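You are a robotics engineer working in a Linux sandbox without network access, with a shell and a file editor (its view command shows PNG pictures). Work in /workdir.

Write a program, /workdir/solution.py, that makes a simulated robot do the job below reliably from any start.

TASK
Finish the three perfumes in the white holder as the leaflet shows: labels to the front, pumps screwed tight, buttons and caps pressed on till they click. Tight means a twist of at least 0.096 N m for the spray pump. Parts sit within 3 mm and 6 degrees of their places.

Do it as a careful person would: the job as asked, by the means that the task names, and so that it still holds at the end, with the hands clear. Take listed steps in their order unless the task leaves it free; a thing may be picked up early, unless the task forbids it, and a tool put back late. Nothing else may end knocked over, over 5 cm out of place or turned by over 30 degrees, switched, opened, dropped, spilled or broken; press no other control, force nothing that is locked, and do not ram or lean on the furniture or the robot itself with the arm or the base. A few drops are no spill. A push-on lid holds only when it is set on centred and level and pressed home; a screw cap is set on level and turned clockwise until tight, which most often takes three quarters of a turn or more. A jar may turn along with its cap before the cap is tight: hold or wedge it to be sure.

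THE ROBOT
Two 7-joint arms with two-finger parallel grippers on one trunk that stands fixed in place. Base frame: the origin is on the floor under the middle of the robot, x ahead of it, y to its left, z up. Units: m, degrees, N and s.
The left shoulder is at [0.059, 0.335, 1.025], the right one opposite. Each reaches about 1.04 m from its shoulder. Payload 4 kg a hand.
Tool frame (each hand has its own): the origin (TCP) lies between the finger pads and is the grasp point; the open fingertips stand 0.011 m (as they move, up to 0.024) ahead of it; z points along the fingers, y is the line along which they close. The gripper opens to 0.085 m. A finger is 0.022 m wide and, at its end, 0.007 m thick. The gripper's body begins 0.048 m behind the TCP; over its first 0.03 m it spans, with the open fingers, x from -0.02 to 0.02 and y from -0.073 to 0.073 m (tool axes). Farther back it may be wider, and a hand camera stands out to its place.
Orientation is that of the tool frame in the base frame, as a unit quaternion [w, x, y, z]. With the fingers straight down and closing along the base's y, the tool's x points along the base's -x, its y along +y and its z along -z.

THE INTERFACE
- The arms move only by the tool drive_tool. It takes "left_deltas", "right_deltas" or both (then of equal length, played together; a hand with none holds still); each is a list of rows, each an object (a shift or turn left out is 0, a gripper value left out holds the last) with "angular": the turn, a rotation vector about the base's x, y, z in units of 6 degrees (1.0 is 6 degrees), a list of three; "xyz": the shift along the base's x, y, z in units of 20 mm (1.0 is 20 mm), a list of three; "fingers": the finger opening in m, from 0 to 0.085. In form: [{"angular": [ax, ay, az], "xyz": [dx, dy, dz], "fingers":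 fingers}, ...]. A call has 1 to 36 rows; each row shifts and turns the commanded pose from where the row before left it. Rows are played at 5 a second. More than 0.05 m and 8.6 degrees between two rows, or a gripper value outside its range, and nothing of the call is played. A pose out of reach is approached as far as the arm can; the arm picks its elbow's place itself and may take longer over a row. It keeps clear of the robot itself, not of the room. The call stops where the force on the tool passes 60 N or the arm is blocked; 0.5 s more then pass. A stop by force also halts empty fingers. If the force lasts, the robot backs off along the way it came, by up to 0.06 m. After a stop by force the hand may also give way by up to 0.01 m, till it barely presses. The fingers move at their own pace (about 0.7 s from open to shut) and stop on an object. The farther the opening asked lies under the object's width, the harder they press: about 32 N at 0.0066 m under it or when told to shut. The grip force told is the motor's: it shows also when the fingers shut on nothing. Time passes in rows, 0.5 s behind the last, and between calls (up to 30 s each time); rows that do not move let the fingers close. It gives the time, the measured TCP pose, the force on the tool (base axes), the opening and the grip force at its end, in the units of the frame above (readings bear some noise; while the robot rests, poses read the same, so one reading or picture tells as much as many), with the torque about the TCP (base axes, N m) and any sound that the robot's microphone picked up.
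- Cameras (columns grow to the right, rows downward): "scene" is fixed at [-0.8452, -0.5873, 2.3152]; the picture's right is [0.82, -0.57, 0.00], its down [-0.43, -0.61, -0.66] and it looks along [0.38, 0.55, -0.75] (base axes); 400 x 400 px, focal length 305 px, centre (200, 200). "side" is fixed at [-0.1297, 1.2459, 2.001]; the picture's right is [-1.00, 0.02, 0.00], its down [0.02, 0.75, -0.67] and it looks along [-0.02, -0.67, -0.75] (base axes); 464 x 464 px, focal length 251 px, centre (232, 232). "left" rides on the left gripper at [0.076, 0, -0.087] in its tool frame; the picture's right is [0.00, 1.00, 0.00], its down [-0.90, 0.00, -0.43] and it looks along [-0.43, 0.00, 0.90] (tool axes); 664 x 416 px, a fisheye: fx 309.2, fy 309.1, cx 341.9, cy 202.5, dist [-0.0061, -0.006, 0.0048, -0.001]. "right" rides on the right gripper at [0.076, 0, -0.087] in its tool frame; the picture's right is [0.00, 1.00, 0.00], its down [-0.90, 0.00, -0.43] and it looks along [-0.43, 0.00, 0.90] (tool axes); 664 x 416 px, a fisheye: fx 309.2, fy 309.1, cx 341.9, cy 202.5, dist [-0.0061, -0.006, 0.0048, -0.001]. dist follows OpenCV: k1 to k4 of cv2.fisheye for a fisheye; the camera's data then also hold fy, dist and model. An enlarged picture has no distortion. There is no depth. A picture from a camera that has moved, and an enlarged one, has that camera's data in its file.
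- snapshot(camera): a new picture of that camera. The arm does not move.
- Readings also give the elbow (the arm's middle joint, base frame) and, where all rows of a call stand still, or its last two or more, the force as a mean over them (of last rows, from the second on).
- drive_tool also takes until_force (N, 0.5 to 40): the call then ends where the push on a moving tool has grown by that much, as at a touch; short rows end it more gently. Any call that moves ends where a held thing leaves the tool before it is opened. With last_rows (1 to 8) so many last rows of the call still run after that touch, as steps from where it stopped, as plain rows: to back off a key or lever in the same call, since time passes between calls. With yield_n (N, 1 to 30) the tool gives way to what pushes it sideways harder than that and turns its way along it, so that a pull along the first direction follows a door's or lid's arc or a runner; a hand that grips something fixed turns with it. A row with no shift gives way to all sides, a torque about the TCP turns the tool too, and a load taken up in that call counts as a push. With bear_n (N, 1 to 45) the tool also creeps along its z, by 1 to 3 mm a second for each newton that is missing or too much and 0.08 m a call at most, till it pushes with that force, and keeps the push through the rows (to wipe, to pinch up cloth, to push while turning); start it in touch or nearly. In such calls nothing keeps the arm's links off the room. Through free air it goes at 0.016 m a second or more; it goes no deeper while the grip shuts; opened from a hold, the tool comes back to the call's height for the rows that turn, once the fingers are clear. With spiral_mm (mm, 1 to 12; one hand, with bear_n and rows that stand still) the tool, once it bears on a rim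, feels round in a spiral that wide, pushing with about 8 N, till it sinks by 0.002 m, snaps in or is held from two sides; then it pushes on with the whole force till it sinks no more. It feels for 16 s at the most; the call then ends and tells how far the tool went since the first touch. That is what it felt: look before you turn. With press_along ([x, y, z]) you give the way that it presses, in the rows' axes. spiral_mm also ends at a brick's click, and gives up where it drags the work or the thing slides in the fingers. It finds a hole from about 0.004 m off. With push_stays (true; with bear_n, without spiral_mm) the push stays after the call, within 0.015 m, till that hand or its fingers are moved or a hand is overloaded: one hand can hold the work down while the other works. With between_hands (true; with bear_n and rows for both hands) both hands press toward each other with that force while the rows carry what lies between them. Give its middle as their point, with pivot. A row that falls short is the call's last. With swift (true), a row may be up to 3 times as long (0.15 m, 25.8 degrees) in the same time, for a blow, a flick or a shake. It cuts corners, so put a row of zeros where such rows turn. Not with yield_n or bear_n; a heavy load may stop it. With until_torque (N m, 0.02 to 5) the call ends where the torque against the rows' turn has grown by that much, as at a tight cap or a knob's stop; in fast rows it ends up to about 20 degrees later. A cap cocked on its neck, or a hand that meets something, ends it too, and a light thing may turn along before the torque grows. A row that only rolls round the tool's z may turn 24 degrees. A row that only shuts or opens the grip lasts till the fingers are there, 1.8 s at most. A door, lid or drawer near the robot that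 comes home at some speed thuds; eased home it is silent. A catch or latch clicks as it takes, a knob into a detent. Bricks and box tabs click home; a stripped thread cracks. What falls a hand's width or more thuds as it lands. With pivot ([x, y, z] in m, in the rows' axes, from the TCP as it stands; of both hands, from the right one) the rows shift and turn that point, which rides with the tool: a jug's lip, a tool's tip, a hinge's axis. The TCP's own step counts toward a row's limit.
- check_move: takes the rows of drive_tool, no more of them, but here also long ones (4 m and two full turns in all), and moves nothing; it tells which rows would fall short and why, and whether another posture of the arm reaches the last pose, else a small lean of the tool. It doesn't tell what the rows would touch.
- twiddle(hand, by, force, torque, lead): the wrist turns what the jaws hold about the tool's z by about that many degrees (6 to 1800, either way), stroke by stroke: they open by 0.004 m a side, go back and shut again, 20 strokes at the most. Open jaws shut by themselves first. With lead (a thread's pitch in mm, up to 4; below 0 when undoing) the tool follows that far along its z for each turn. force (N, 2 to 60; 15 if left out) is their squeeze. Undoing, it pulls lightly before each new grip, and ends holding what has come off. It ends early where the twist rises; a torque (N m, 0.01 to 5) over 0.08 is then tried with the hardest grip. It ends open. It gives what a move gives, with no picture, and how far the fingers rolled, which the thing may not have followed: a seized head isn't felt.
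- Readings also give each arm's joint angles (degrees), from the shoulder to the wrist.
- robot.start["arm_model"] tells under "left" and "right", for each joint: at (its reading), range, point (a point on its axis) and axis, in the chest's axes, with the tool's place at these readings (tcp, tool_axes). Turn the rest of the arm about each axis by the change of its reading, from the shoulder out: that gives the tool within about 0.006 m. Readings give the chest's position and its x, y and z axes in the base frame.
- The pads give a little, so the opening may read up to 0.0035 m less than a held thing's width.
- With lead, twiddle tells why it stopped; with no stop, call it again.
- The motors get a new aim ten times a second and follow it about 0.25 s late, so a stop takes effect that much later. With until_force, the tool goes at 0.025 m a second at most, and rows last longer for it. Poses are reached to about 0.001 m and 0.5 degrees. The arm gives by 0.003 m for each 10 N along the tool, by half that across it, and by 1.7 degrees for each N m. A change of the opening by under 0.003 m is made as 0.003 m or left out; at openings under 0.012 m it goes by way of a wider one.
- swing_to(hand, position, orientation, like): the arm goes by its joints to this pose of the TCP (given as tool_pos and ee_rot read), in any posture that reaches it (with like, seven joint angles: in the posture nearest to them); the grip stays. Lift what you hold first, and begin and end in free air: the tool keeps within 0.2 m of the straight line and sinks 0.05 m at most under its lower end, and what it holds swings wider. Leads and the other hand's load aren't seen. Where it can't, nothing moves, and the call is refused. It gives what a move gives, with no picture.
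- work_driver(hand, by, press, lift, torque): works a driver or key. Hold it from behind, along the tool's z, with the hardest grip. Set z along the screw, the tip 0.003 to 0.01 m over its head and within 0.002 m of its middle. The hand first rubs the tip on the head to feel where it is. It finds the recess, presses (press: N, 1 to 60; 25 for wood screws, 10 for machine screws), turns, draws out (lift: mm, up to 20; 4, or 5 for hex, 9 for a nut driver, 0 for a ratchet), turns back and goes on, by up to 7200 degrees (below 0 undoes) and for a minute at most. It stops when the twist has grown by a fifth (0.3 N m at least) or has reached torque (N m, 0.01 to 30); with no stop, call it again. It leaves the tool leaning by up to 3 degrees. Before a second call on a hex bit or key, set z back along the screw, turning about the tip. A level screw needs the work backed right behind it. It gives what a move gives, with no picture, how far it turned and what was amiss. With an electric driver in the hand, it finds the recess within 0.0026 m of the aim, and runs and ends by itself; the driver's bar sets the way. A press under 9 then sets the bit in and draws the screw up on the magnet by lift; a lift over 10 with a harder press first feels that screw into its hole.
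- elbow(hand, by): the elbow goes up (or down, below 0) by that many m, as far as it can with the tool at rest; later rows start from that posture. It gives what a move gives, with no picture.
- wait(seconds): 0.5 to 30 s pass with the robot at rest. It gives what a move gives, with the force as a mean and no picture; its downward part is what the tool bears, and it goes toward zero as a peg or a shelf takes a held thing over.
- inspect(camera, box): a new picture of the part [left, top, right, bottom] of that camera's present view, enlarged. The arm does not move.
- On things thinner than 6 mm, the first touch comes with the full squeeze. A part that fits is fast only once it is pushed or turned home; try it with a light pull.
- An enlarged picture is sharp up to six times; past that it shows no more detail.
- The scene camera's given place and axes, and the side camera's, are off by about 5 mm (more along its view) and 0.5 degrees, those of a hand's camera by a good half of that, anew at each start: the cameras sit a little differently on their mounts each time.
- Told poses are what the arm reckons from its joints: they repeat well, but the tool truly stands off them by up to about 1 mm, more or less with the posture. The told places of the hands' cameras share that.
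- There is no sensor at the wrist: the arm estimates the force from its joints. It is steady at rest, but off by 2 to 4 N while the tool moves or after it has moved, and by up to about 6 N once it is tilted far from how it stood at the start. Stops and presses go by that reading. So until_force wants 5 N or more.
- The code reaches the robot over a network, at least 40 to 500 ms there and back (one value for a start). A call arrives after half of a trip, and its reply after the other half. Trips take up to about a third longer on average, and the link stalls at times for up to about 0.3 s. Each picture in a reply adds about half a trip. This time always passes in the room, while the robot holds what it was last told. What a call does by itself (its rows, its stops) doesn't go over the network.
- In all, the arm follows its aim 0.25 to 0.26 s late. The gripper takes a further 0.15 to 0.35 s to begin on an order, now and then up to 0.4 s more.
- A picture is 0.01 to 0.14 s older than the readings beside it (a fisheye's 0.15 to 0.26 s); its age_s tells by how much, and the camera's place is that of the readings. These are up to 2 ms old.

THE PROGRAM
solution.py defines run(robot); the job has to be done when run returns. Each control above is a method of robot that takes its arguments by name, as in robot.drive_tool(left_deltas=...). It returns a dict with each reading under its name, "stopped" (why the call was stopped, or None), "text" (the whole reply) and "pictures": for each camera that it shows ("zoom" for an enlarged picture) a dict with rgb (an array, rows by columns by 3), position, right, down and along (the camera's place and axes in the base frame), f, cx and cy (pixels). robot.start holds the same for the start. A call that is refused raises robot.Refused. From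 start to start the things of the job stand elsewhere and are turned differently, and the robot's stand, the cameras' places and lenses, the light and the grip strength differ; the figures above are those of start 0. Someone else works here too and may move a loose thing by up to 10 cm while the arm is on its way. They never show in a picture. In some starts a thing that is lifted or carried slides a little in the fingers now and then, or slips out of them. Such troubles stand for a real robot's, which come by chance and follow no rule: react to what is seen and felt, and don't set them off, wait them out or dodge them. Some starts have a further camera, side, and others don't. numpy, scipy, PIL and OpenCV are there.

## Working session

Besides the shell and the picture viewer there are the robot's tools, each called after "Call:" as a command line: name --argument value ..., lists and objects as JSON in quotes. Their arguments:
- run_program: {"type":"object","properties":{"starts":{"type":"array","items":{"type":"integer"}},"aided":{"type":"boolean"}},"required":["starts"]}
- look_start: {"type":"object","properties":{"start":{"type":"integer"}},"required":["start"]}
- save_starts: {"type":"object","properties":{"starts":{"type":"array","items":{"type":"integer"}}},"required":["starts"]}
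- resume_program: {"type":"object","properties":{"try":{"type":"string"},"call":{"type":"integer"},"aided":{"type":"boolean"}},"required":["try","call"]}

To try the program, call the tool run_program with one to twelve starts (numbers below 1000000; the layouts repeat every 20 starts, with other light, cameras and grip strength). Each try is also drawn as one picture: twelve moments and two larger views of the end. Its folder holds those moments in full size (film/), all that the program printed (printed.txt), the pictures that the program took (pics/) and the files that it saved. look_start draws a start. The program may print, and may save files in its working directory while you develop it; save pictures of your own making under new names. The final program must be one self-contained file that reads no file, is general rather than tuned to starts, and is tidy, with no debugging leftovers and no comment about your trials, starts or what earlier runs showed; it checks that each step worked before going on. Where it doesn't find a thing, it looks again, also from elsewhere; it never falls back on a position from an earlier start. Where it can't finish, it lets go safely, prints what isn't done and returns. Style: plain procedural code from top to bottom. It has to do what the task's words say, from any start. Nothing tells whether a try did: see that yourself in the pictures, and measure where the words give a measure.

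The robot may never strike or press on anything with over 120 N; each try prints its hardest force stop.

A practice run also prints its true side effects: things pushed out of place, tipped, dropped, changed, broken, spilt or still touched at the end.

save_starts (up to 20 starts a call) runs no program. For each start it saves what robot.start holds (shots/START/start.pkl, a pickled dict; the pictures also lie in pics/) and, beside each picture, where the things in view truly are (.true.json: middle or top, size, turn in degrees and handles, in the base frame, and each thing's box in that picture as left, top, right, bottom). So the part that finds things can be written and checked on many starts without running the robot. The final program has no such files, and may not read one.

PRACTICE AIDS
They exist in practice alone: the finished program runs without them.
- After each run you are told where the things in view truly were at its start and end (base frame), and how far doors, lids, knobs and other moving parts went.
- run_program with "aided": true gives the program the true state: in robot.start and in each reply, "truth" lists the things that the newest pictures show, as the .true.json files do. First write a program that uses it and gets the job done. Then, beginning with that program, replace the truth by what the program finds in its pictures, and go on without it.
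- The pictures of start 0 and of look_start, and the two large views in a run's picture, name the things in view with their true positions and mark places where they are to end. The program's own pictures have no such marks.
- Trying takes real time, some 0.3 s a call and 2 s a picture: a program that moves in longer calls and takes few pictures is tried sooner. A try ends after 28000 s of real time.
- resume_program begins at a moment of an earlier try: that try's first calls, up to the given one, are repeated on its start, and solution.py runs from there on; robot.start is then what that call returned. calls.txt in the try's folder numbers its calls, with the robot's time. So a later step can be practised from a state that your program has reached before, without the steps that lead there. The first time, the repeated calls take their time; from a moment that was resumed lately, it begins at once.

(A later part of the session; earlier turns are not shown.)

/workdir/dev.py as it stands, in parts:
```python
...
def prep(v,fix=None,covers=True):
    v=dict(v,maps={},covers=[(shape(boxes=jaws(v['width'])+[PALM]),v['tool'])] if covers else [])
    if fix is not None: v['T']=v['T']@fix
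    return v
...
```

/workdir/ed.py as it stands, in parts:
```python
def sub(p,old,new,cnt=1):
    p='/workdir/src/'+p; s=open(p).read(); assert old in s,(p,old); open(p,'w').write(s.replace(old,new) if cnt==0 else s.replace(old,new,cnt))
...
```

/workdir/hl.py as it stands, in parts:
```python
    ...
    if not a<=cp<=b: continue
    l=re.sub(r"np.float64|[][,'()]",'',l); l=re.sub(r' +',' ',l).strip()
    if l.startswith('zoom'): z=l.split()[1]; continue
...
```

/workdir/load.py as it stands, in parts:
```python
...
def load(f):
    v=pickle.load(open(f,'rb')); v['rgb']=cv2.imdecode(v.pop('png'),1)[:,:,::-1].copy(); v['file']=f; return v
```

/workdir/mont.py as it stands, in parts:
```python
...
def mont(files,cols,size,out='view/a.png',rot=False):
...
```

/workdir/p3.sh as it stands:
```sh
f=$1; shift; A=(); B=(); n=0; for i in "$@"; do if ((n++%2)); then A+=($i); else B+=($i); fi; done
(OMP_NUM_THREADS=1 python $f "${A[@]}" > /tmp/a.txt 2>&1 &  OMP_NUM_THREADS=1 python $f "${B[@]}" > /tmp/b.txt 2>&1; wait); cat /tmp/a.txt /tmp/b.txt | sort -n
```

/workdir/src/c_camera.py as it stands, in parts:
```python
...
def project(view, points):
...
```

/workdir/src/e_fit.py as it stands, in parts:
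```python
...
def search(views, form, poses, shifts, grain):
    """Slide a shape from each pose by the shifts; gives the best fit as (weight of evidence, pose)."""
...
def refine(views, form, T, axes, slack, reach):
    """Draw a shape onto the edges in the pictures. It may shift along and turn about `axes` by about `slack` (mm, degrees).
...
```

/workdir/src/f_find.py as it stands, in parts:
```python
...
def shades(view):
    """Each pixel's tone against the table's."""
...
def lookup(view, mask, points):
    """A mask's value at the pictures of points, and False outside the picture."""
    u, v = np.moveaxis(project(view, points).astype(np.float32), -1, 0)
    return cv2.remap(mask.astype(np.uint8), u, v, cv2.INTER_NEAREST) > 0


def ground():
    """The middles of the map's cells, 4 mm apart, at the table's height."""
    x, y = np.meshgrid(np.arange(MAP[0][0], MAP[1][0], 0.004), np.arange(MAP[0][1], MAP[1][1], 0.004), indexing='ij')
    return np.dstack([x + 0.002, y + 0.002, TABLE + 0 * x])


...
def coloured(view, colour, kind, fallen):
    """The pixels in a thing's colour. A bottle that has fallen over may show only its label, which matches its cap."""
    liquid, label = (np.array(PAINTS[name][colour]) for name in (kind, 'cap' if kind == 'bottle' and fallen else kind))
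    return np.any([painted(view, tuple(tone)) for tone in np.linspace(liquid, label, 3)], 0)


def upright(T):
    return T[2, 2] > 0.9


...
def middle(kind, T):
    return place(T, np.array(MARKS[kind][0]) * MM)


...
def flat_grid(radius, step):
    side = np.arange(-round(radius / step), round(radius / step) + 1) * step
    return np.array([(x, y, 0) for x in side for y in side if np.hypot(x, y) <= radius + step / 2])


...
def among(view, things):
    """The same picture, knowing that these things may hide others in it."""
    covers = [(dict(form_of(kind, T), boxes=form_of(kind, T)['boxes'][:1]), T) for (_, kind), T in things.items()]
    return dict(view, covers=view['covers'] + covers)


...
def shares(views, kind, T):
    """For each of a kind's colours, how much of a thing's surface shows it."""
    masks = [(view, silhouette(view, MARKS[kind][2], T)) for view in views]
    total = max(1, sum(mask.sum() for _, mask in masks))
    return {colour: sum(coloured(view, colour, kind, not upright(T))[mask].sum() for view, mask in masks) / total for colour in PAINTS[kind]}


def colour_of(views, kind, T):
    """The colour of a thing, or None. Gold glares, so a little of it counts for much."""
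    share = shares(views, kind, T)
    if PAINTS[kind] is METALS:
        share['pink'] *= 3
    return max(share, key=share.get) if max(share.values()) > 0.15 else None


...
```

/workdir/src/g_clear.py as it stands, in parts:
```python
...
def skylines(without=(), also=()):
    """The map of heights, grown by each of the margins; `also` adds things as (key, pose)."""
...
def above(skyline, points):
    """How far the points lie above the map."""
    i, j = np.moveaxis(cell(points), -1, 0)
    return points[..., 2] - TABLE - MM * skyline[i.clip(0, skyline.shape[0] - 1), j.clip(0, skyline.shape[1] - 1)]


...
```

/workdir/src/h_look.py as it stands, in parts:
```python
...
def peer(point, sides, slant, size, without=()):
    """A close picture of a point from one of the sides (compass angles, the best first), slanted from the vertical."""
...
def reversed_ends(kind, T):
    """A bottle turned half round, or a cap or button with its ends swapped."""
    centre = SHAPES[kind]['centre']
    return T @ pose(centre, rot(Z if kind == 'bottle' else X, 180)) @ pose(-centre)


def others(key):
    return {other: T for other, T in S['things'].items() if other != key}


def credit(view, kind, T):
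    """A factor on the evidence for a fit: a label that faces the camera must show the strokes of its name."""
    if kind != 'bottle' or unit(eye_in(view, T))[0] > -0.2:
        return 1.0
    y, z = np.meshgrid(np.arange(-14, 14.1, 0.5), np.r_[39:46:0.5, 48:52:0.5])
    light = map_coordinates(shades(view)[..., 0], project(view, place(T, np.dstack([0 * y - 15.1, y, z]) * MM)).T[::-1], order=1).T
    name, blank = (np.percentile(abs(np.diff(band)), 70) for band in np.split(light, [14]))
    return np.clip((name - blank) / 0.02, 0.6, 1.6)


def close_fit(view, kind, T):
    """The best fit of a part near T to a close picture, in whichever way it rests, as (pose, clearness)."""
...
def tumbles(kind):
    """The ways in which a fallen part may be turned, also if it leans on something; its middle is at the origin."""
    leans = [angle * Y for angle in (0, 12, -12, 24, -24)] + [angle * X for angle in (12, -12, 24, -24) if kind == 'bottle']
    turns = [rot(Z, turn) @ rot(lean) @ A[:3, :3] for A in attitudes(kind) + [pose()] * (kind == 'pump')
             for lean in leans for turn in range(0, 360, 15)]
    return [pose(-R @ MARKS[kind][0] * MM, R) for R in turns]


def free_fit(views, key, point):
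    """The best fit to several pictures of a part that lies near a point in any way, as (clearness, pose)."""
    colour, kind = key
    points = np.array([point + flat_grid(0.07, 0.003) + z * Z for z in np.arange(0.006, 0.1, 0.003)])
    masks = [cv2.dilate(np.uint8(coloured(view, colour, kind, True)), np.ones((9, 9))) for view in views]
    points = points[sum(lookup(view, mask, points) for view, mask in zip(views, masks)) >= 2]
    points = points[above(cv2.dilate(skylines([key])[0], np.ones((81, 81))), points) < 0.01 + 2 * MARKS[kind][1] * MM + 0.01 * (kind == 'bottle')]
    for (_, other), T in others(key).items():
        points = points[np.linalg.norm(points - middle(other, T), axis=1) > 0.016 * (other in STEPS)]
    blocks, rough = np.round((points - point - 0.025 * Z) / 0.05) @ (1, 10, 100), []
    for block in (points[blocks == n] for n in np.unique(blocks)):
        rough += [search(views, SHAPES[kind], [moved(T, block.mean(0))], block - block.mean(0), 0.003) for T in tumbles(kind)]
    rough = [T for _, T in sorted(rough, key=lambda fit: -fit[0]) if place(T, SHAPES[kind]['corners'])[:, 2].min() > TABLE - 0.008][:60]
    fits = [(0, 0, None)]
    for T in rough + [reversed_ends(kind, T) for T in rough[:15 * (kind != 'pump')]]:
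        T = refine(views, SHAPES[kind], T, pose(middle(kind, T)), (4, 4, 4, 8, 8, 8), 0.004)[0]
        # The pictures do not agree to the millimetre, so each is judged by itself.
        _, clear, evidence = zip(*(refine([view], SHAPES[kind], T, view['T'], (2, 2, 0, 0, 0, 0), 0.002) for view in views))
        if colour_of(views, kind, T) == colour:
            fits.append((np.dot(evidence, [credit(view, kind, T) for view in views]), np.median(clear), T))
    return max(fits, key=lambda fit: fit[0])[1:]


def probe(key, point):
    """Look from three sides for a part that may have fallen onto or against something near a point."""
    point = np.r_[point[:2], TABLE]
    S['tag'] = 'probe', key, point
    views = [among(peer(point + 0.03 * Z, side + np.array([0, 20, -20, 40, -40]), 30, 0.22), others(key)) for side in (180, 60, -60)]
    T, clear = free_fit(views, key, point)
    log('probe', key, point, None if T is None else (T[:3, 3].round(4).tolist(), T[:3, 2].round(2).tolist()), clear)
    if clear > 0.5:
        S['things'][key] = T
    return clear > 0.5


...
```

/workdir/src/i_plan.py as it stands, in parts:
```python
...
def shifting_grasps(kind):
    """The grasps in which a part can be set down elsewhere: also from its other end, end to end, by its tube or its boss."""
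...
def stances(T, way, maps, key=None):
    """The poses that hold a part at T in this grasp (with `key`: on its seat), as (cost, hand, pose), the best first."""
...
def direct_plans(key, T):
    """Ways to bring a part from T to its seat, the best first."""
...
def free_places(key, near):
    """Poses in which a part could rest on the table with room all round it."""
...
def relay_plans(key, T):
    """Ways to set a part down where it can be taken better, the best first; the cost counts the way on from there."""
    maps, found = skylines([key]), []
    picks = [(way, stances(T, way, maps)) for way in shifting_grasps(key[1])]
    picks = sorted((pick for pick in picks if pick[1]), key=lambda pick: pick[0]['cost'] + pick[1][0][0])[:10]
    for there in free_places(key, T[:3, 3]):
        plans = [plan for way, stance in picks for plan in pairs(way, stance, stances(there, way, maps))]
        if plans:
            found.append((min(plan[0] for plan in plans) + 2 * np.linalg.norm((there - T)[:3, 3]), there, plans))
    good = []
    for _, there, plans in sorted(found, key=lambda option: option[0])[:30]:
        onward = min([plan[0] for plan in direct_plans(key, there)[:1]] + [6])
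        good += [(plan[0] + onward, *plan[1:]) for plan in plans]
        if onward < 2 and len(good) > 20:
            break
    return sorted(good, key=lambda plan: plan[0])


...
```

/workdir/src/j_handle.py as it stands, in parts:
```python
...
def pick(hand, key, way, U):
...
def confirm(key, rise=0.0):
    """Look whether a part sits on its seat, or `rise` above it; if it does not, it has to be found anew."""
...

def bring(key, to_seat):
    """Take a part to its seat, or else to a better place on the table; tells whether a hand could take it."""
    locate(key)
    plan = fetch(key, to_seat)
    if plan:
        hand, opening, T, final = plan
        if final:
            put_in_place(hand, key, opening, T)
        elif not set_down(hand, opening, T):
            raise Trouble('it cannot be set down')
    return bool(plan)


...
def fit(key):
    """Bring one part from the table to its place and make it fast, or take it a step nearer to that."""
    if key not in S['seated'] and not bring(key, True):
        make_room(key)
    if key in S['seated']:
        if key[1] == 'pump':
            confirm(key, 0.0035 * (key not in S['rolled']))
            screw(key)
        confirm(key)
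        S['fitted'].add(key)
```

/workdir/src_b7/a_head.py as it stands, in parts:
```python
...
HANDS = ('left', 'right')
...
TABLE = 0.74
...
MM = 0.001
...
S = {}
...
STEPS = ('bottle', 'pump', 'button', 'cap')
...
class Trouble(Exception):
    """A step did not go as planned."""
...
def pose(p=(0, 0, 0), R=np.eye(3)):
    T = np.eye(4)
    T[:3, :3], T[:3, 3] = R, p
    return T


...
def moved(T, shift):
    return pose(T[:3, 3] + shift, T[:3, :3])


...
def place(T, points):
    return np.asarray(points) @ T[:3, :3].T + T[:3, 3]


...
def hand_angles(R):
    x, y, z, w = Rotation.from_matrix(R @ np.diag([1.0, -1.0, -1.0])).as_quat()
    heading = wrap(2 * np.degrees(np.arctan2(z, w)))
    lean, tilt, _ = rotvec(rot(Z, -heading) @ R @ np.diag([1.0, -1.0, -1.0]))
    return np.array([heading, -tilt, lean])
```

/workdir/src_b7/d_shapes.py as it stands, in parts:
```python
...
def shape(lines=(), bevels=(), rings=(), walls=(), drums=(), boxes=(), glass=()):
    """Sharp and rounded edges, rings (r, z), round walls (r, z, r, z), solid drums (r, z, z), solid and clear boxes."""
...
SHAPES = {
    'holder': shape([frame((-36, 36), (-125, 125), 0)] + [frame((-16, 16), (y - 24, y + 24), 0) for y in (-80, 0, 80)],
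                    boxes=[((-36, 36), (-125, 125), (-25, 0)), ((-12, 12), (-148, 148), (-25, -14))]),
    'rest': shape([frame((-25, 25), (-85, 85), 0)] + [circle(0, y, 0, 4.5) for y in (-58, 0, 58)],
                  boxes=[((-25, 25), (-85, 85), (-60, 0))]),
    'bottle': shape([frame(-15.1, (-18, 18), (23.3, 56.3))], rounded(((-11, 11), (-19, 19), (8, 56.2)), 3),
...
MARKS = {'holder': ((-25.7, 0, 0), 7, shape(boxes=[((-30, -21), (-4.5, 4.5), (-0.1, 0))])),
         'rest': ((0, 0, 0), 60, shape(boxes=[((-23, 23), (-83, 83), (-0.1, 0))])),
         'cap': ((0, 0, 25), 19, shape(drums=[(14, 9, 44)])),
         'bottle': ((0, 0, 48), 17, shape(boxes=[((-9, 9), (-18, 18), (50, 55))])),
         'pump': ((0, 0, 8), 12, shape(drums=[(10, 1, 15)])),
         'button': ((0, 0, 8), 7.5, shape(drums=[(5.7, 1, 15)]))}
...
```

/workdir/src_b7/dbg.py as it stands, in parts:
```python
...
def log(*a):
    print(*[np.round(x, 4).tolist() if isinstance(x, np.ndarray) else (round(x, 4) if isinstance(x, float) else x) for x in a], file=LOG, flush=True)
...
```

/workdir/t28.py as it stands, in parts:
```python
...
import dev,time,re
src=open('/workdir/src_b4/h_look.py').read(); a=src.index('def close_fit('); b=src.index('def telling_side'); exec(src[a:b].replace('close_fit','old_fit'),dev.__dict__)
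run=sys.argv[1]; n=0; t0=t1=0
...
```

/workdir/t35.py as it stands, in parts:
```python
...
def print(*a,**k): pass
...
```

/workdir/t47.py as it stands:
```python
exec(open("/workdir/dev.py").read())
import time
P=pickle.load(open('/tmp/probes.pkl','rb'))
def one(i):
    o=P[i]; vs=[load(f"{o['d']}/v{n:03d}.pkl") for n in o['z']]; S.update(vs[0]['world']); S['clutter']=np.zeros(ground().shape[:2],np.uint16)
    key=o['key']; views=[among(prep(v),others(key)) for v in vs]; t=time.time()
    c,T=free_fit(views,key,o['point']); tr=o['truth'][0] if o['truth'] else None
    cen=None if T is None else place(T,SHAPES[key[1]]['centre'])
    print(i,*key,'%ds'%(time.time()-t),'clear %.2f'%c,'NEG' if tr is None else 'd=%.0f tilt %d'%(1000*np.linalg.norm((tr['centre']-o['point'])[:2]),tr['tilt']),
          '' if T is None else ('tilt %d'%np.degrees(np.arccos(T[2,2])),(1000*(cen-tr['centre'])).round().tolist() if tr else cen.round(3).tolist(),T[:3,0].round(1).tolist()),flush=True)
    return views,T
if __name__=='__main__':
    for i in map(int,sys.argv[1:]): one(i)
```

```bash
cd /workdir && pkill -f t47.py; python - <<'EOF'
from ed import *
sub('h_look.py','(name - blank) / 0.02,','(name - blank) / 0.012,')
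sub('h_look.py','flat_grid(0.07, 0.003)','flat_grid(0.085, 0.003)')
sub('h_look.py','''    T, clear = free_fit(views, key, point)
''','''    clear, T = free_fit(views, key, point)
''')
sub('h_look.py','''    if clear > 0.5:
        S['things'][key] = T
    return clear > 0.5
''','''    if clear > 0.365:
        S['things'][key], S['fallen'][key] = T, middle(key[1], T)
    return clear > 0.365
''')
sub('h_look.py',"30, 0.22), others(key))","30, 0.24), others(key))")
sub('j_handle.py','''def bring(key, to_seat):
''','''def check_label(key):
    """Look from the front whether a bottle in its pocket shows its label; if not, it has to come out again."""
    T = S['things'][key]
    S['tag'] = key
    found = close_fit(among(peer(middle('bottle', T), (180, 160, 200), 35, 0.16, [key]), others(key)), 'bottle', T)[0]
    log('label', key, found[:3, 0])
    if found[0, 0] < -0.9:
        S['seated'].discard(key)
        S['things'][key] = reversed_ends('bottle', T)
        raise Trouble('its label faces the back')


def bring(key, to_seat):
''')
sub('j_handle.py','''        confirm(key)
        S['fitted'].add(key)
''','''        confirm(key)
        if key[1] == 'bottle':
            check_label(key)
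        S['fitted'].add(key)
''')
EOF
cat > t50.py <<'EOF'
import sys
exec(open('t47.py').read().split("if __name__")[0])
for i in map(int,sys.argv[1:]):
    o=P[i]; key=o['key']; f=f'/tmp/probe{i}.pkl'
    if not os.path.exists(f):
        views,T=one(i); pickle.dump((T,dict(S)),open(f,'wb'))
    T,s=pickle.load(open(f,'rb')); S.update(s)
    if T is None: continue
    S['things'][key]=T
    S.update(shoulder={'left':np.array([0.059,0.335,1.025]),'right':np.array([0.059,-0.335,1.025])},out={'left'},seated=set(),held=None,aim={h:np.eye(4) for h in HANDS})
    d=direct_plans(key,T); r=relay_plans(key,T) if not d or d[0][0]>3.3 else []
    show=lambda p:(round(p[0],1),p[1],p[2]['span'],hand_angles(p[3][:3,:3]).round().tolist(),hand_angles(p[4][:3,:3]).round().tolist())
    print(i,'PLAN',key,[show(p) for p in d[:1]],[show(p) for p in r[:1]],flush=True)
EOF
timeout 580 bash p3.sh t50.py 12 21 29 30 35 49 56 63 84 85 93 119 | sed 's/np.float64//g'
```

```text
12 PLAN ('pink', 'pump') [((1.2), 'left', 0.0222, [-15.0, -9.0, 7.0], [1.0, -0.0, 0.0])] []
12 pink pump 12s clear 0.39 d=9 tilt 12 ('tilt 11', [0.0, -0.0, 0.0], [-0.5, 0.8, 0.2])
21 PLAN ('green', 'bottle') [((0.3), 'left', 0.03, [-90.0, 23.0, 0.0], [-90.0, -0.0, 0.0])] []
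21 green bottle 29s clear 0.53 d=17 tilt 24 ('tilt 23', [0.0, 0.0, 0.0], [1.0, -0.0, 0.0])
29 PLAN ('pink', 'pump') [] [((3.0), 'left', 0.0222, [43.0, 1.0, -1.0], [45.0, 5.0, -0.0])]
29 pink pump 10s clear 0.50 d=33 tilt 108 ('tilt 109', [-0.0, -1.0, 1.0], [0.2, 0.2, 0.9])
30 PLAN ('purple', 'pump') [] [((5.1), 'left', 0.003, [-1.0, 8.0, -1.0], [45.0, 21.0, -0.0])]
30 purple pump 16s clear 0.56 d=34 tilt 104 ('tilt 117', [-8.0, 23.0, 6.0], [0.5, 0.0, 0.9])
35 PLAN ('purple', 'bottle') [] []
35 purple bottle 99s clear 0.43 d=68 tilt 90 ('tilt 93', [1.0, 0.0, 0.0], [0.1, -0.1, 1.0])
49 PLAN ('purple', 'bottle') [] []
49 purple bottle 55s clear 0.40 d=18 tilt 106 ('tilt 107', [-0.0, -0.0, -1.0], [-0.3, -0.1, 1.0])
56 PLAN ('green', 'pump') [((2.4), 'left', 0.0222, [29.0, 29.0, 4.0], [-30.0, 40.0, -0.0])] []
56 green pump 25s clear 0.44 d=11 tilt 12 ('tilt 11', [0.0, -1.0, 2.0], [0.9, -0.3, -0.2])
63 PLAN ('purple', 'bottle') [((1.5), 'right', 0.03, [91.0, 66.0, -1.0], [90.0, -0.0, 0.0])] []
63 purple bottle 54s clear 0.44 d=26 tilt 66 ('tilt 66', [-0.0, -1.0, 2.0], [1.0, 0.0, 0.0])
84 PLAN ('purple', 'bottle') [] [((1.7), 'right', 0.03, [-70.0, -0.0, -0.0], [90.0, -0.0, 0.0])]
84 purple bottle 81s clear 0.46 d=75 tilt 90 ('tilt 90', [0.0, 1.0, -0.0], [0.9, 0.3, -0.0])
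85 PLAN ('green', 'bottle') [] [((7.2), 'left', 0.046, [2.0, -2.0, 3.0], [45.0, -30.0, -0.0])]
85 green bottle 23s clear 0.39 d=58 tilt 119 ('tilt 118', [-1.0, 1.0, 1.0], [-0.5, -0.1, 0.9])
93 PLAN ('pink', 'pump') [((2.3), 'left', 0.0222, [-29.0, 29.0, -8.0], [-30.0, 20.0, 0.0])] []
93 pink pump 9s clear 0.48 d=6 tilt 12 ('tilt 11', [-1.0, 1.0, 1.0], [-0.5, 0.8, -0.2])
119 green pump 29s clear 0.00 d=60 tilt 123 
```

```bash
cd /workdir && cat > t51.py <<'EOF'
exec(open('t47.py').read().split("if __name__")[0])
for i in (35,49,85):
    o=P[i]; key=o['key']; T,s=pickle.load(open(f'/tmp/probe{i}.pkl','rb')); S.update(s); S['things'][key]=T
    S.update(shoulder={'left':np.array([0.059,0.335,1.025]),'right':np.array([0.059,-0.335,1.025])},out={'left'},seated=set(),held=None,aim={h:np.eye(4) for h in HANDS})
    maps=skylines([key]); print(i,T.round(3),{k:(middle(k[1],U)-middle('bottle',T)).round(3).tolist() for k,U in others(key).items() if np.linalg.norm((middle(k[1],U)-middle('bottle',T))[:2])<0.09})
    picks=[(way,stances(T,way,maps)) for way in shifting_grasps('bottle')]
    picks=sorted((p for p in picks if p[1]),key=lambda p:p[0]['cost']+p[1][0][0])
    print(len(shifting_grasps('bottle')),len(picks))
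    for w,s in picks[:14]: print(round(w['cost'],1),round(s[0][0],1),w['span'],(w['G'][:3,3]*1000).round(),w['G'][:3,2].round(2),hand_angles(s[0][2][:3,:3]).round())
exec(open('t47.py').read().split("def one")[0])
i=119; o=P[i]; vs=[load(f"{o['d']}/v{n:03d}.pkl") for n in o['z']]; S.update(vs[0]['world']); key=o['key']; views=[among(prep(v),others(key)) for v in vs]
print(o['point'],o['truth'])
for v in views:
    p=project(v,np.array([0.745,0.102,0.753])); print(p,shades(v)[int(p[1]),int(p[0])],coloured(v,'green','pump',True)[int(p[1])-8:int(p[1])+8,int(p[0])-8:int(p[0])+8].mean())
mont([np.where(coloured(v,'green','pump',True)[...,None],np.uint8([0,0,255]),v['rgb'][:,:,::-1]) for v in views],3,600)
EOF
python t51.py | sed 's/np.float64//g'
```

```text
35 [[ 0.05  -0.994 -0.096  0.564]
 [-0.068  0.092 -0.993 -0.191]
 [ 0.996  0.056 -0.063  0.758]
 [ 0.     0.     0.     1.   ]] {('green', 'cap'): [-0.026, 0.001, 0.001]}
832 0
49 [[-0.284 -0.55  -0.785  0.626]
 [-0.117  0.833 -0.541  0.248]
 [ 0.952 -0.062 -0.301  0.773]
 [ 0.     0.     0.     1.   ]] {('pink', 'button'): [0.051, 0.009, -0.011]}
832 110
0.1 0.2 0.046 [ 7. -0. 32.] [-0.94 -0.    0.34] [33. -2. -4.]
0.1 0.2 0.046 [ 7. -0. 30.] [-0.87 -0.    0.5 ] [ 33. -12.  -4.]
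0.1 0.2 0.046 [ 6.  0. 35.] [-0.98 -0.    0.17] [34.  8. -4.]
0.3 0.2 0.046 [ 7. -0. 20.] [-0.94 -0.    0.34] [33. -2. -4.]
0.1 0.5 0.046 [ 5. -0. 26.] [-0.64  0.    0.77] [ 32. -32.  -4.]
0.4 0.2 0.046 [ 7. -0. 18.] [-0.87 -0.    0.5 ] [ 33. -12.  -4.]
0.1 0.5 0.046 [11. -0. 26.] [-0.64  0.    0.77] [ 32. -32.  -4.]
0.1 0.6 0.046 [ 5. -0. 14.] [-0.64  0.    0.77] [ 32. -32.  -4.]
0.1 0.7 0.046 [ 5. -0. 27.] [-1. -0.  0.] [34. 18. -4.]
0.2 0.6 0.046 [ 6. -0. 23.] [-0.98 -0.    0.17] [34.  8. -4.]
0.6 0.2 0.046 [13.  0. 30.] [-0.87 -0.    0.5 ] [ 33. -12.  -4.]
0.1 0.9 0.046 [ 7. -0. 32.] [-0.94  0.    0.34] [-147.    2.    4.]
0.1 0.9 0.046 [ 6. -0. 35.] [-0.98  0.    0.17] [-146.   -8.    4.]
0.1 0.9 0.046 [ 7. -0. 30.] [-0.87  0.    0.5 ] [-147.   12.    4.]
85 [[-0.47  -0.034 -0.882  0.656]
 [-0.067  0.998 -0.003 -0.017]
 [ 0.88   0.058 -0.471  0.786]
 [ 0.     0.     0.     1.   ]] {('white', 'holder'): [0.048, -0.005, 0.002], ('purple', 'button'): [-0.08, -0.013, -0.015]}
832 98
0.1 0.2 0.046 [ 7. -0. 30.] [-0.87 -0.    0.5 ] [ 2. -2.  3.]
0.1 0.2 0.046 [ 7. -0. 32.] [-0.94 -0.    0.34] [2. 8. 3.]
0.1 0.3 0.046 [ 6.  0. 35.] [-0.98 -0.    0.17] [ 1. 18.  3.]
0.1 0.4 0.046 [ 5.  0. 39.] [-1. -0.  0.] [ 1. 28.  3.]
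0.1 0.4 0.046 [ 5.  0. 41.] [-1.  0. -0.] [ 1. 28.  3.]
0.1 0.5 0.046 [ 6.  0. 45.] [-0.98  0.   -0.17] [ 1. 38.  4.]
0.1 0.7 0.046 [ 7.  0. 48.] [-0.94  0.   -0.34] [ 0. 48.  4.]
0.6 0.2 0.046 [13.  0. 30.] [-0.87 -0.    0.5 ] [ 2. -2.  3.]
0.8 0.2 0.046 [ 7. -0. 30.] [-0.87 -0.    0.5 ] [ 2. -2.  3.]
0.1 0.9 0.046 [ 7.  0. 50.] [-0.87  0.   -0.5 ] [ 0. 58.  4.]
0.8 0.2 0.046 [ 7. -0. 32.] [-0.94 -0.    0.34] [2. 8. 3.]
0.9 0.2 0.046 [13.  0. 32.] [-0.94 -0.    0.34] [2. 8. 3.]
0.8 0.3 0.046 [ 6.  0. 35.] [-0.98 -0.    0.17] [ 1. 18.  3.]
0.8 0.4 0.046 [ 5.  0. 39.] [-1. -0.  0.] [ 1. 28.  3.]
[0.67420304 0.08064112 0.74      ] [{'name': 'spray pump', 'centre': [0.723, 0.116, 0.764], 'size': [0.03, 0.03, 0.082], 'yaw': 56.0, 'tilt': 123, 'foot_top_z': [0.727, 0.801]}]
[341.00027153 259.71890706] [ 0.17112255 -0.08876944 -0.27578545] 1.0
[205.25879605 199.27078433] [-0.01276779 -0.07456827 -0.23984241] 1.0
[389.9690436 173.9844473] [ 0.52161646 -0.08093739 -0.24810505] 1.0
```

View /workdir/view/a.png

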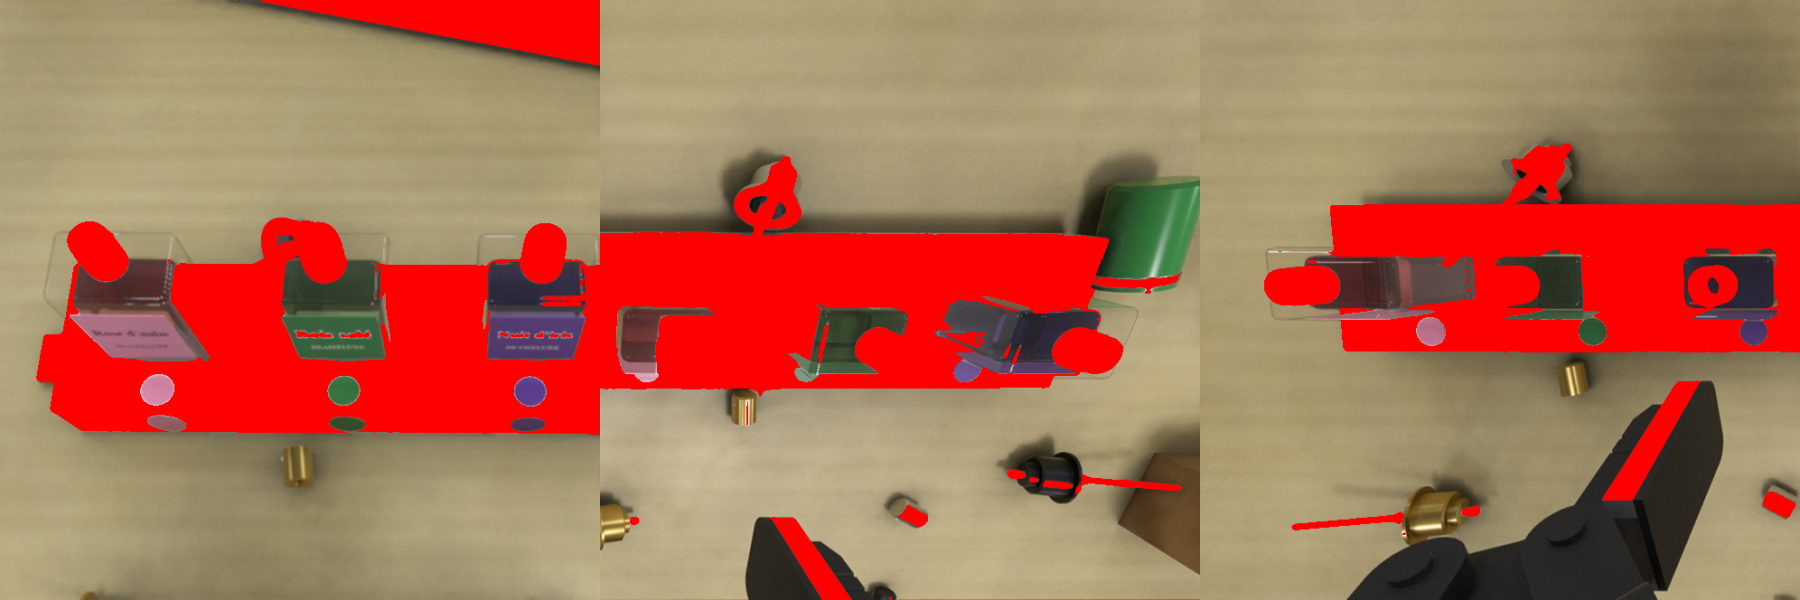

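```bash
cd /workdir && python - <<'EOF'
from ed import *
block('h_look.py','def free_fit(','def probe(','''def rough_fits(views, key, point):
    """The poses near a point in which several pictures may show a fallen part, the likeliest first."""
    colour, kind = key
    points = np.array([point + flat_grid(0.085, 0.003) + z * Z for z in np.arange(0.006, 0.1, 0.003)])
    masks = [cv2.dilate(np.uint8(coloured(view, colour, kind, True)), np.ones((9, 9))) for view in views]
    points = points[sum(lookup(view, mask, points) for view, mask in zip(views, masks)) >= 2]
    skyline = skylines([key], clutter=False)[0]
    points = points[(above(skyline, points) > 0) & (above(cv2.dilate(skyline, np.ones((81, 81))), points) < 3.2 * MARKS[kind][1] * MM)]
    for (_, other), T in others(key).items():
        points = points[np.linalg.norm(points - middle(other, T), axis=1) > 0.016 * (other in STEPS)]
    blocks, found = np.round((points - point - 0.025 * Z) / 0.05) @ (1, 10, 100), []
    for block in (points[blocks == n] for n in np.unique(blocks)):
        fits = [search(views, SHAPES[kind], [moved(T, block.mean(0))], block - block.mean(0), 0.003) for T in tumbles(kind)]
        fits = [fit for fit in fits if place(fit[1], SHAPES[kind]['corners'])[:, 2].min() > TABLE - 0.008]
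        found += [(0.95 ** n * evidence, T) for n, (evidence, T) in enumerate(sorted(fits, key=lambda fit: -fit[0])[:25])]
    return [T for _, T in sorted(found, key=lambda fit: -fit[0])]


def free_fit(views, key, point):
    """The best fit to several pictures of a part that lies near a point in any way, as (clearness, pose)."""
    colour, kind = key
    rough, fits = rough_fits(views, key, point), [(0, 0, None)]
    for T in rough[:80] + [reversed_ends(kind, T) for T in rough[:20 * (kind != 'pump')]]:
        T = refine(views, SHAPES[kind], T, pose(middle(kind, T)), (4, 4, 4, 8, 8, 8), 0.004)[0]
        # The pictures do not agree to the millimetre, so each is judged by itself.
        _, clear, evidence = zip(*(refine([view], SHAPES[kind], T, view['T'], (2, 2, 0, 0, 0, 0), 0.002) for view in views))
        if colour_of(views, kind, T) == colour:
            fits.append((np.dot(evidence, [credit(view, kind, T) for view in views]), np.median(clear), T))
    return max(fits, key=lambda fit: fit[0])[1:]


''')
sub('h_look.py',"skyline = skylines([key], clutter=False)[0]\n","skyline = skylines([key])[0]\n")
sub('h_look.py','''    point = np.r_[point[:2], TABLE]
    S['tag'] = 'probe', key, point
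''','''    point = np.r_[point[:2], TABLE]
    S['tag'] = 'probe', key, point
''')
sub('i_plan.py','''            found.append((min(plan[0] for plan in plans) + 2 * np.linalg.norm((there - T)[:3, 3]), there, plans))
''','''            lying = 2 * (key[1] == 'bottle' and not upright(there))
            found.append((min(plan[0] for plan in plans) + lying + 2 * np.linalg.norm((there - T)[:3, 3]), there, plans))
''')
EOF
cat > t51.py <<'EOF'
exec(open('t47.py').read().split("if __name__")[0])
for i in (49,85):
    o=P[i]; key=o['key']; T,s=pickle.load(open(f'/tmp/probe{i}.pkl','rb')); S.update(s); S['things'][key]=T
    S.update(shoulder={'left':np.array([0.059,0.335,1.025]),'right':np.array([0.059,-0.335,1.025])},out={'left'},seated=set(),held=None,aim={h:np.eye(4) for h in HANDS})
    print(S['edges'],len(free_places(key,T[:3,3])),[p[:3,3].round(2) for p in free_places(key,T[:3,3])[::40]])
    show=lambda p:(round(p[0],1),p[1],p[2]['span'],hand_angles(p[3][:3,:3]).round().tolist(),hand_angles(p[4][:3,:3]).round().tolist(),p[4][:3,3].round(2))
    print([show(p) for p in relay_plans(key,T)[:2]])
EOF
python t51.py | sed 's/np.float64//g'
```

```text
((0.48800000000000016), (-0.36399999999999966)) 160 [array([0.58, 0.32, 0.74]), array([0.58, 0.42, 0.74]), array([0.56, 0.18, 0.74]), array([0.58, 0.52, 0.74])]
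[]
((0.49200000000000016), (-0.46399999999999975)) 160 [array([0.56, 0.06, 0.74]), array([0.58, 0.31, 0.74]), array([0.56, 0.16, 0.74]), array([0.58, 0.41, 0.74])]
[((7.2), 'left', 0.046, [2.0, -2.0, 3.0], [45.0, -30.0, -0.0], array([0.59, 0.32, 0.77])), ((7.2), 'left', 0.046, [2.0, -2.0, 3.0], [-45.0, -30.0, -0.0], array([0.59, 0.4 , 0.77]))]
```

```bash
cd /workdir && python - <<'EOF'
from ed import *
sub('i_plan.py','''    picks = sorted((pick for pick in picks if pick[1]), key=lambda pick: pick[0]['cost'] + pick[1][0][0])[:10]
''','''    picks = sorted((pick for pick in picks if pick[1]), key=lambda pick: pick[0]['cost'] + pick[1][0][0])[:50 if key[1] == 'bottle' else 10]
''')
EOF
time python t51.py | sed 's/np.float64//g'; timeout 500 bash p3.sh t47.py 119 12 56 85 49 63 55 97 93 29
```

```text
((0.48800000000000016), (-0.36399999999999966)) 160 [array([0.58, 0.32, 0.74]), array([0.58, 0.42, 0.74]), array([0.56, 0.18, 0.74]), array([0.58, 0.52, 0.74])]
[((2.0), 'left', 0.046, [36.0, 67.0, -5.0], [45.0, -40.0, -0.0], array([0.57, 0.19, 0.79])), ((2.0), 'left', 0.046, [36.0, 67.0, -5.0], [-45.0, -40.0, -0.0], array([0.59, 0.41, 0.79]))]
((0.49200000000000016), (-0.46399999999999975)) 160 [array([0.56, 0.06, 0.74]), array([0.58, 0.31, 0.74]), array([0.56, 0.16, 0.74]), array([0.58, 0.41, 0.74])]
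[((3.0), 'left', 0.046, [-180.0, -48.0, -4.0], [-90.0, 70.0, -0.0], array([0.56, 0.07, 0.79])), ((3.1), 'left', 0.046, [-180.0, -48.0, -4.0], [-45.0, 70.0, -0.0], array([0.55, 0.16, 0.79]))]
12 pink pump 9s clear 0.39 d=9 tilt 12 ('tilt 11', [0.0, -0.0, 0.0], [-0.5, 0.8, 0.2])
29 pink pump 10s clear 0.50 d=33 tilt 108 ('tilt 109', [-0.0, -1.0, 1.0], [0.2, 0.2, 0.9])
49 purple bottle 52s clear 0.40 d=18 tilt 106 ('tilt 107', [-0.0, -0.0, -1.0], [-0.3, -0.1, 1.0])
55 green pump 23s clear 0.48 d=35 tilt 104 ('tilt 104', [0.0, -0.0, 2.0], [0.2, -0.2, 1.0])
56 green pump 25s clear 0.44 d=11 tilt 12 ('tilt 11', [0.0, -1.0, 2.0], [0.9, -0.3, -0.2])
63 purple bottle 54s clear 0.44 d=26 tilt 66 ('tilt 66', [-0.0, -1.0, 2.0], [1.0, 0.0, 0.0])
85 green bottle 26s clear 0.39 d=58 tilt 119 ('tilt 118', [-1.0, 1.0, 1.0], [-0.5, -0.1, 0.9])
93 pink pump 11s clear 0.48 d=6 tilt 12 ('tilt 11', [-1.0, 1.0, 1.0], [-0.5, 0.8, -0.2])
97 purple pump 16s clear 0.54 d=21 tilt 106 ('tilt 106', [-0.0, 1.0, 0.0], [0.1, -0.2, 1.0])
119 green pump 32s clear 0.00 d=60 tilt 123 
real	0m12.504s
user	0m12.503s
sys	0m0.208s
```

```bash
cd /workdir && python - <<'EOF'
from ed import *
sub('h_look.py','''    skyline = skylines([key])[0]
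    points = points[(above(skyline, points) > 0) & (above(cv2.dilate(skyline, np.ones((81, 81))), points) < 3.2 * MARKS[kind][1] * MM)]
''','''    points = points[above(cv2.dilate(skylines([key])[0], np.ones((81, 81))), points) < 3.2 * MARKS[kind][1] * MM]
''')
EOF
cat > t52.py <<'EOF'
exec(open('t47.py').read().split("def one")[0])
i=119; o=P[i]; vs=[load(f"{o['d']}/v{n:03d}.pkl") for n in o['z']]; S.update(vs[0]['world']); key=o['key']; kind='pump'; views=[among(prep(v),others(key)) for v in vs]
S['clutter']=np.zeros(ground().shape[:2],np.uint16); tr=np.array(o['truth'][0]['centre'])
print({k:middle(k[1],T).round(3) for k,T in S['things'].items()})
R=rough_fits(views,key,o['point'])
for n,T in enumerate(R):
    if np.linalg.norm(place(T,SHAPES[kind]['centre'])-tr)<0.012 or n<3:
        T = refine(views, SHAPES[kind], T, pose(middle(kind, T)), (4, 4, 4, 8, 8, 8), 0.004)[0]
        _, clear, evidence = zip(*(refine([view], SHAPES[kind], T, view['T'], (2, 2, 0, 0, 0, 0), 0.002) for view in views))
        print(n,(1000*(place(T,SHAPES[kind]['centre'])-tr)).round(),np.round(clear,2),np.round(evidence,3),{k:round(float(v),2) for k,v in shares(views,kind,T).items()})
EOF
python t52.py | sed 's/np.float64//g' | cut -c1-600 | head -20
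```

```text
{('white', 'holder'): array([0.66 , 0.08 , 0.765]), ('wooden', 'rest'): array([ 0.575, -0.231,  0.8  ]), ('pink', 'cap'): array([ 0.723, -0.141,  0.756]), ('green', 'cap'): array([ 0.724, -0.066,  0.756]), ('purple', 'cap'): array([ 0.826, -0.257,  0.756]), ('pink', 'button'): array([0.632, 0.102, 0.746]), ('purple', 'button'): array([ 0.493, -0.009,  0.747]), ('green', 'button'): array([ 0.565, -0.008,  0.746]), ('pink', 'bottle'): array([0.685, 0.159, 0.796]), ('purple', 'bottle'): array([0.685, 0.   , 0.796]), ('green', 'bottle'): array([0.686, 0.079, 0.796]), ('pink', 'pump'): array([0.558
0 [ -39. -123.   26.] [0.19 0.22 0.29] [-0.022 -0.017 -0.   ] {'pink': 0.0, 'green': 0.56, 'purple': 0.06}
1 [ -39. -123.   26.] [0.18 0.22 0.29] [-0.026 -0.017 -0.002] {'pink': 0.0, 'green': 0.56, 'purple': 0.06}
2 [-39. -46.  27.] [0.21 0.2  0.27] [-0.02  -0.023 -0.007] {'pink': 0.0, 'green': 0.53, 'purple': 0.0}
40 [-0. -0.  1.] [0.28 0.47 0.48] [-0.003  0.067  0.075] {'pink': 0.0, 'green': 0.8, 'purple': 0.17}
50 [-1. 11. -7.] [0.09 0.22 0.15] [-0.015 -0.017 -0.03 ] {'pink': 0.0, 'green': 0.62, 'purple': 0.21}
136 [  8.   0. -10.] [0.07 0.05 0.09] [-0.022 -0.094 -0.075] {'pink': 0.0, 'green': 0.59, 'purple': 0.05}
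145 [-1. -0. -0.] [0.27 0.37 0.3 ] [-0.005  0.03   0.003] {'pink': 0.0, 'green': 0.79, 'purple': 0.16}
157 [-1.  5. -0.] [0.15 0.23 0.14] [-0.015 -0.023 -0.046] {'pink': 0.0, 'green': 0.68, 'purple': 0.16}
197 [ 1.  4. -5.] [0.16 0.15 0.26] [-0.021 -0.053 -0.014] {'pink': 0.0, 'green': 0.79, 'purple': 0.15}
259 [ -2.   2. -11.] [0.25 0.26 0.09] [ 0.001 -0.007 -0.029] {'pink': 0.0, 'green': 0.62, 'purple': 0.13}
291 [ 4.  7. -8.] [0.23 0.17 0.12] [-0.006 -0.042 -0.056] {'pink': 0.0, 'green': 0.64, 'purple': 0.23}
294 [-0.  6. -0.] [0.12 0.13 0.12] [-0.031 -0.057 -0.066] {'pink': 0.0, 'green': 0.74, 'purple': 0.22}
305 [ 1. -1. -0.] [0.44 0.46 0.41] [0.027 0.062 0.046] {'pink': 0.0, 'green': 0.79, 'purple': 0.15}
347 [-1.  8. -9.] [0.07 0.22 0.12] [-0.012 -0.015 -0.03 ] {'pink': 0.0, 'green': 0.58, 'purple': 0.18}
```

```bash
cd /workdir && ls && wc -l src/*.py && cat build.sh && ls runs | tail -8
```

```text
build.sh
cal.pkl
cal.py
data.py
dev.py
devlib.py
ed.py
fing.py
fing2.py
hl.py
lg.sh
load.py
log.txt
m2.py
meas.py
mont.py
ov.sh
p2.sh
p3.sh
pics
rect.py
rp.py
runs
seg0.py
shots
solution.py
src
src_b4
src_b5
src_b6
src_b7
start0
t1.py
t10.py
t11.py
t12.py
t13.py
t14.py
t15.py
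t16.py
t17.py
t18.py
t19.py
t2.py
t20.py
t21.py
t22.pkl
t22.py
t23.py
t24.py
t25.py
t26.py
t27.py
t28.py
t29.py
t3.py
t30.py
t31.py
t32.py
t33.py
t34.py
t35.py
t36.py
t37.py
t38.py
t39.py
t4.py
t40.py
t41.py
t42.py
t43.py
t44.py
t45.py
t46.py
t47.py
t48.py
t49.py
t5.py
t50.py
t51.py
t52.py
t6.py
t7.py
t8.py
t9.py
tl.py
tm.py
view
vis0.py
vw.py
   119 src/a_head.py
    99 src/b_motion.py
    47 src/c_camera.py
   141 src/d_shapes.py
    45 src/dbg.py
   123 src/e_fit.py
   249 src/f_find.py
   199 src/g_clear.py
   191 src/h_look.py
   216 src/i_plan.py
   363 src/j_handle.py
    80 src/k_job.py
    17 src/x_collect.py
    26 src/x_drop.py
    48 src/x_exp1.py
    19 src/x_exp2.py
    34 src/x_exp3.py
    11 src/x_exp4.py
    25 src/x_exp5.py
    16 src/x_exp6.py
     8 src/x_exp7.py
    27 src/x_exp8.py
    19 src/x_util.py
  2122 total
#!/bin/bash
# usage: build.sh x_file
cd /workdir; cat src/[a-m]_*.py src/dbg.py "$@" > solution.py
032_start2003
032_start2004
032_start2005
032_start2006
032_start2009
032_start2010
032_start2011
032_start2014
```

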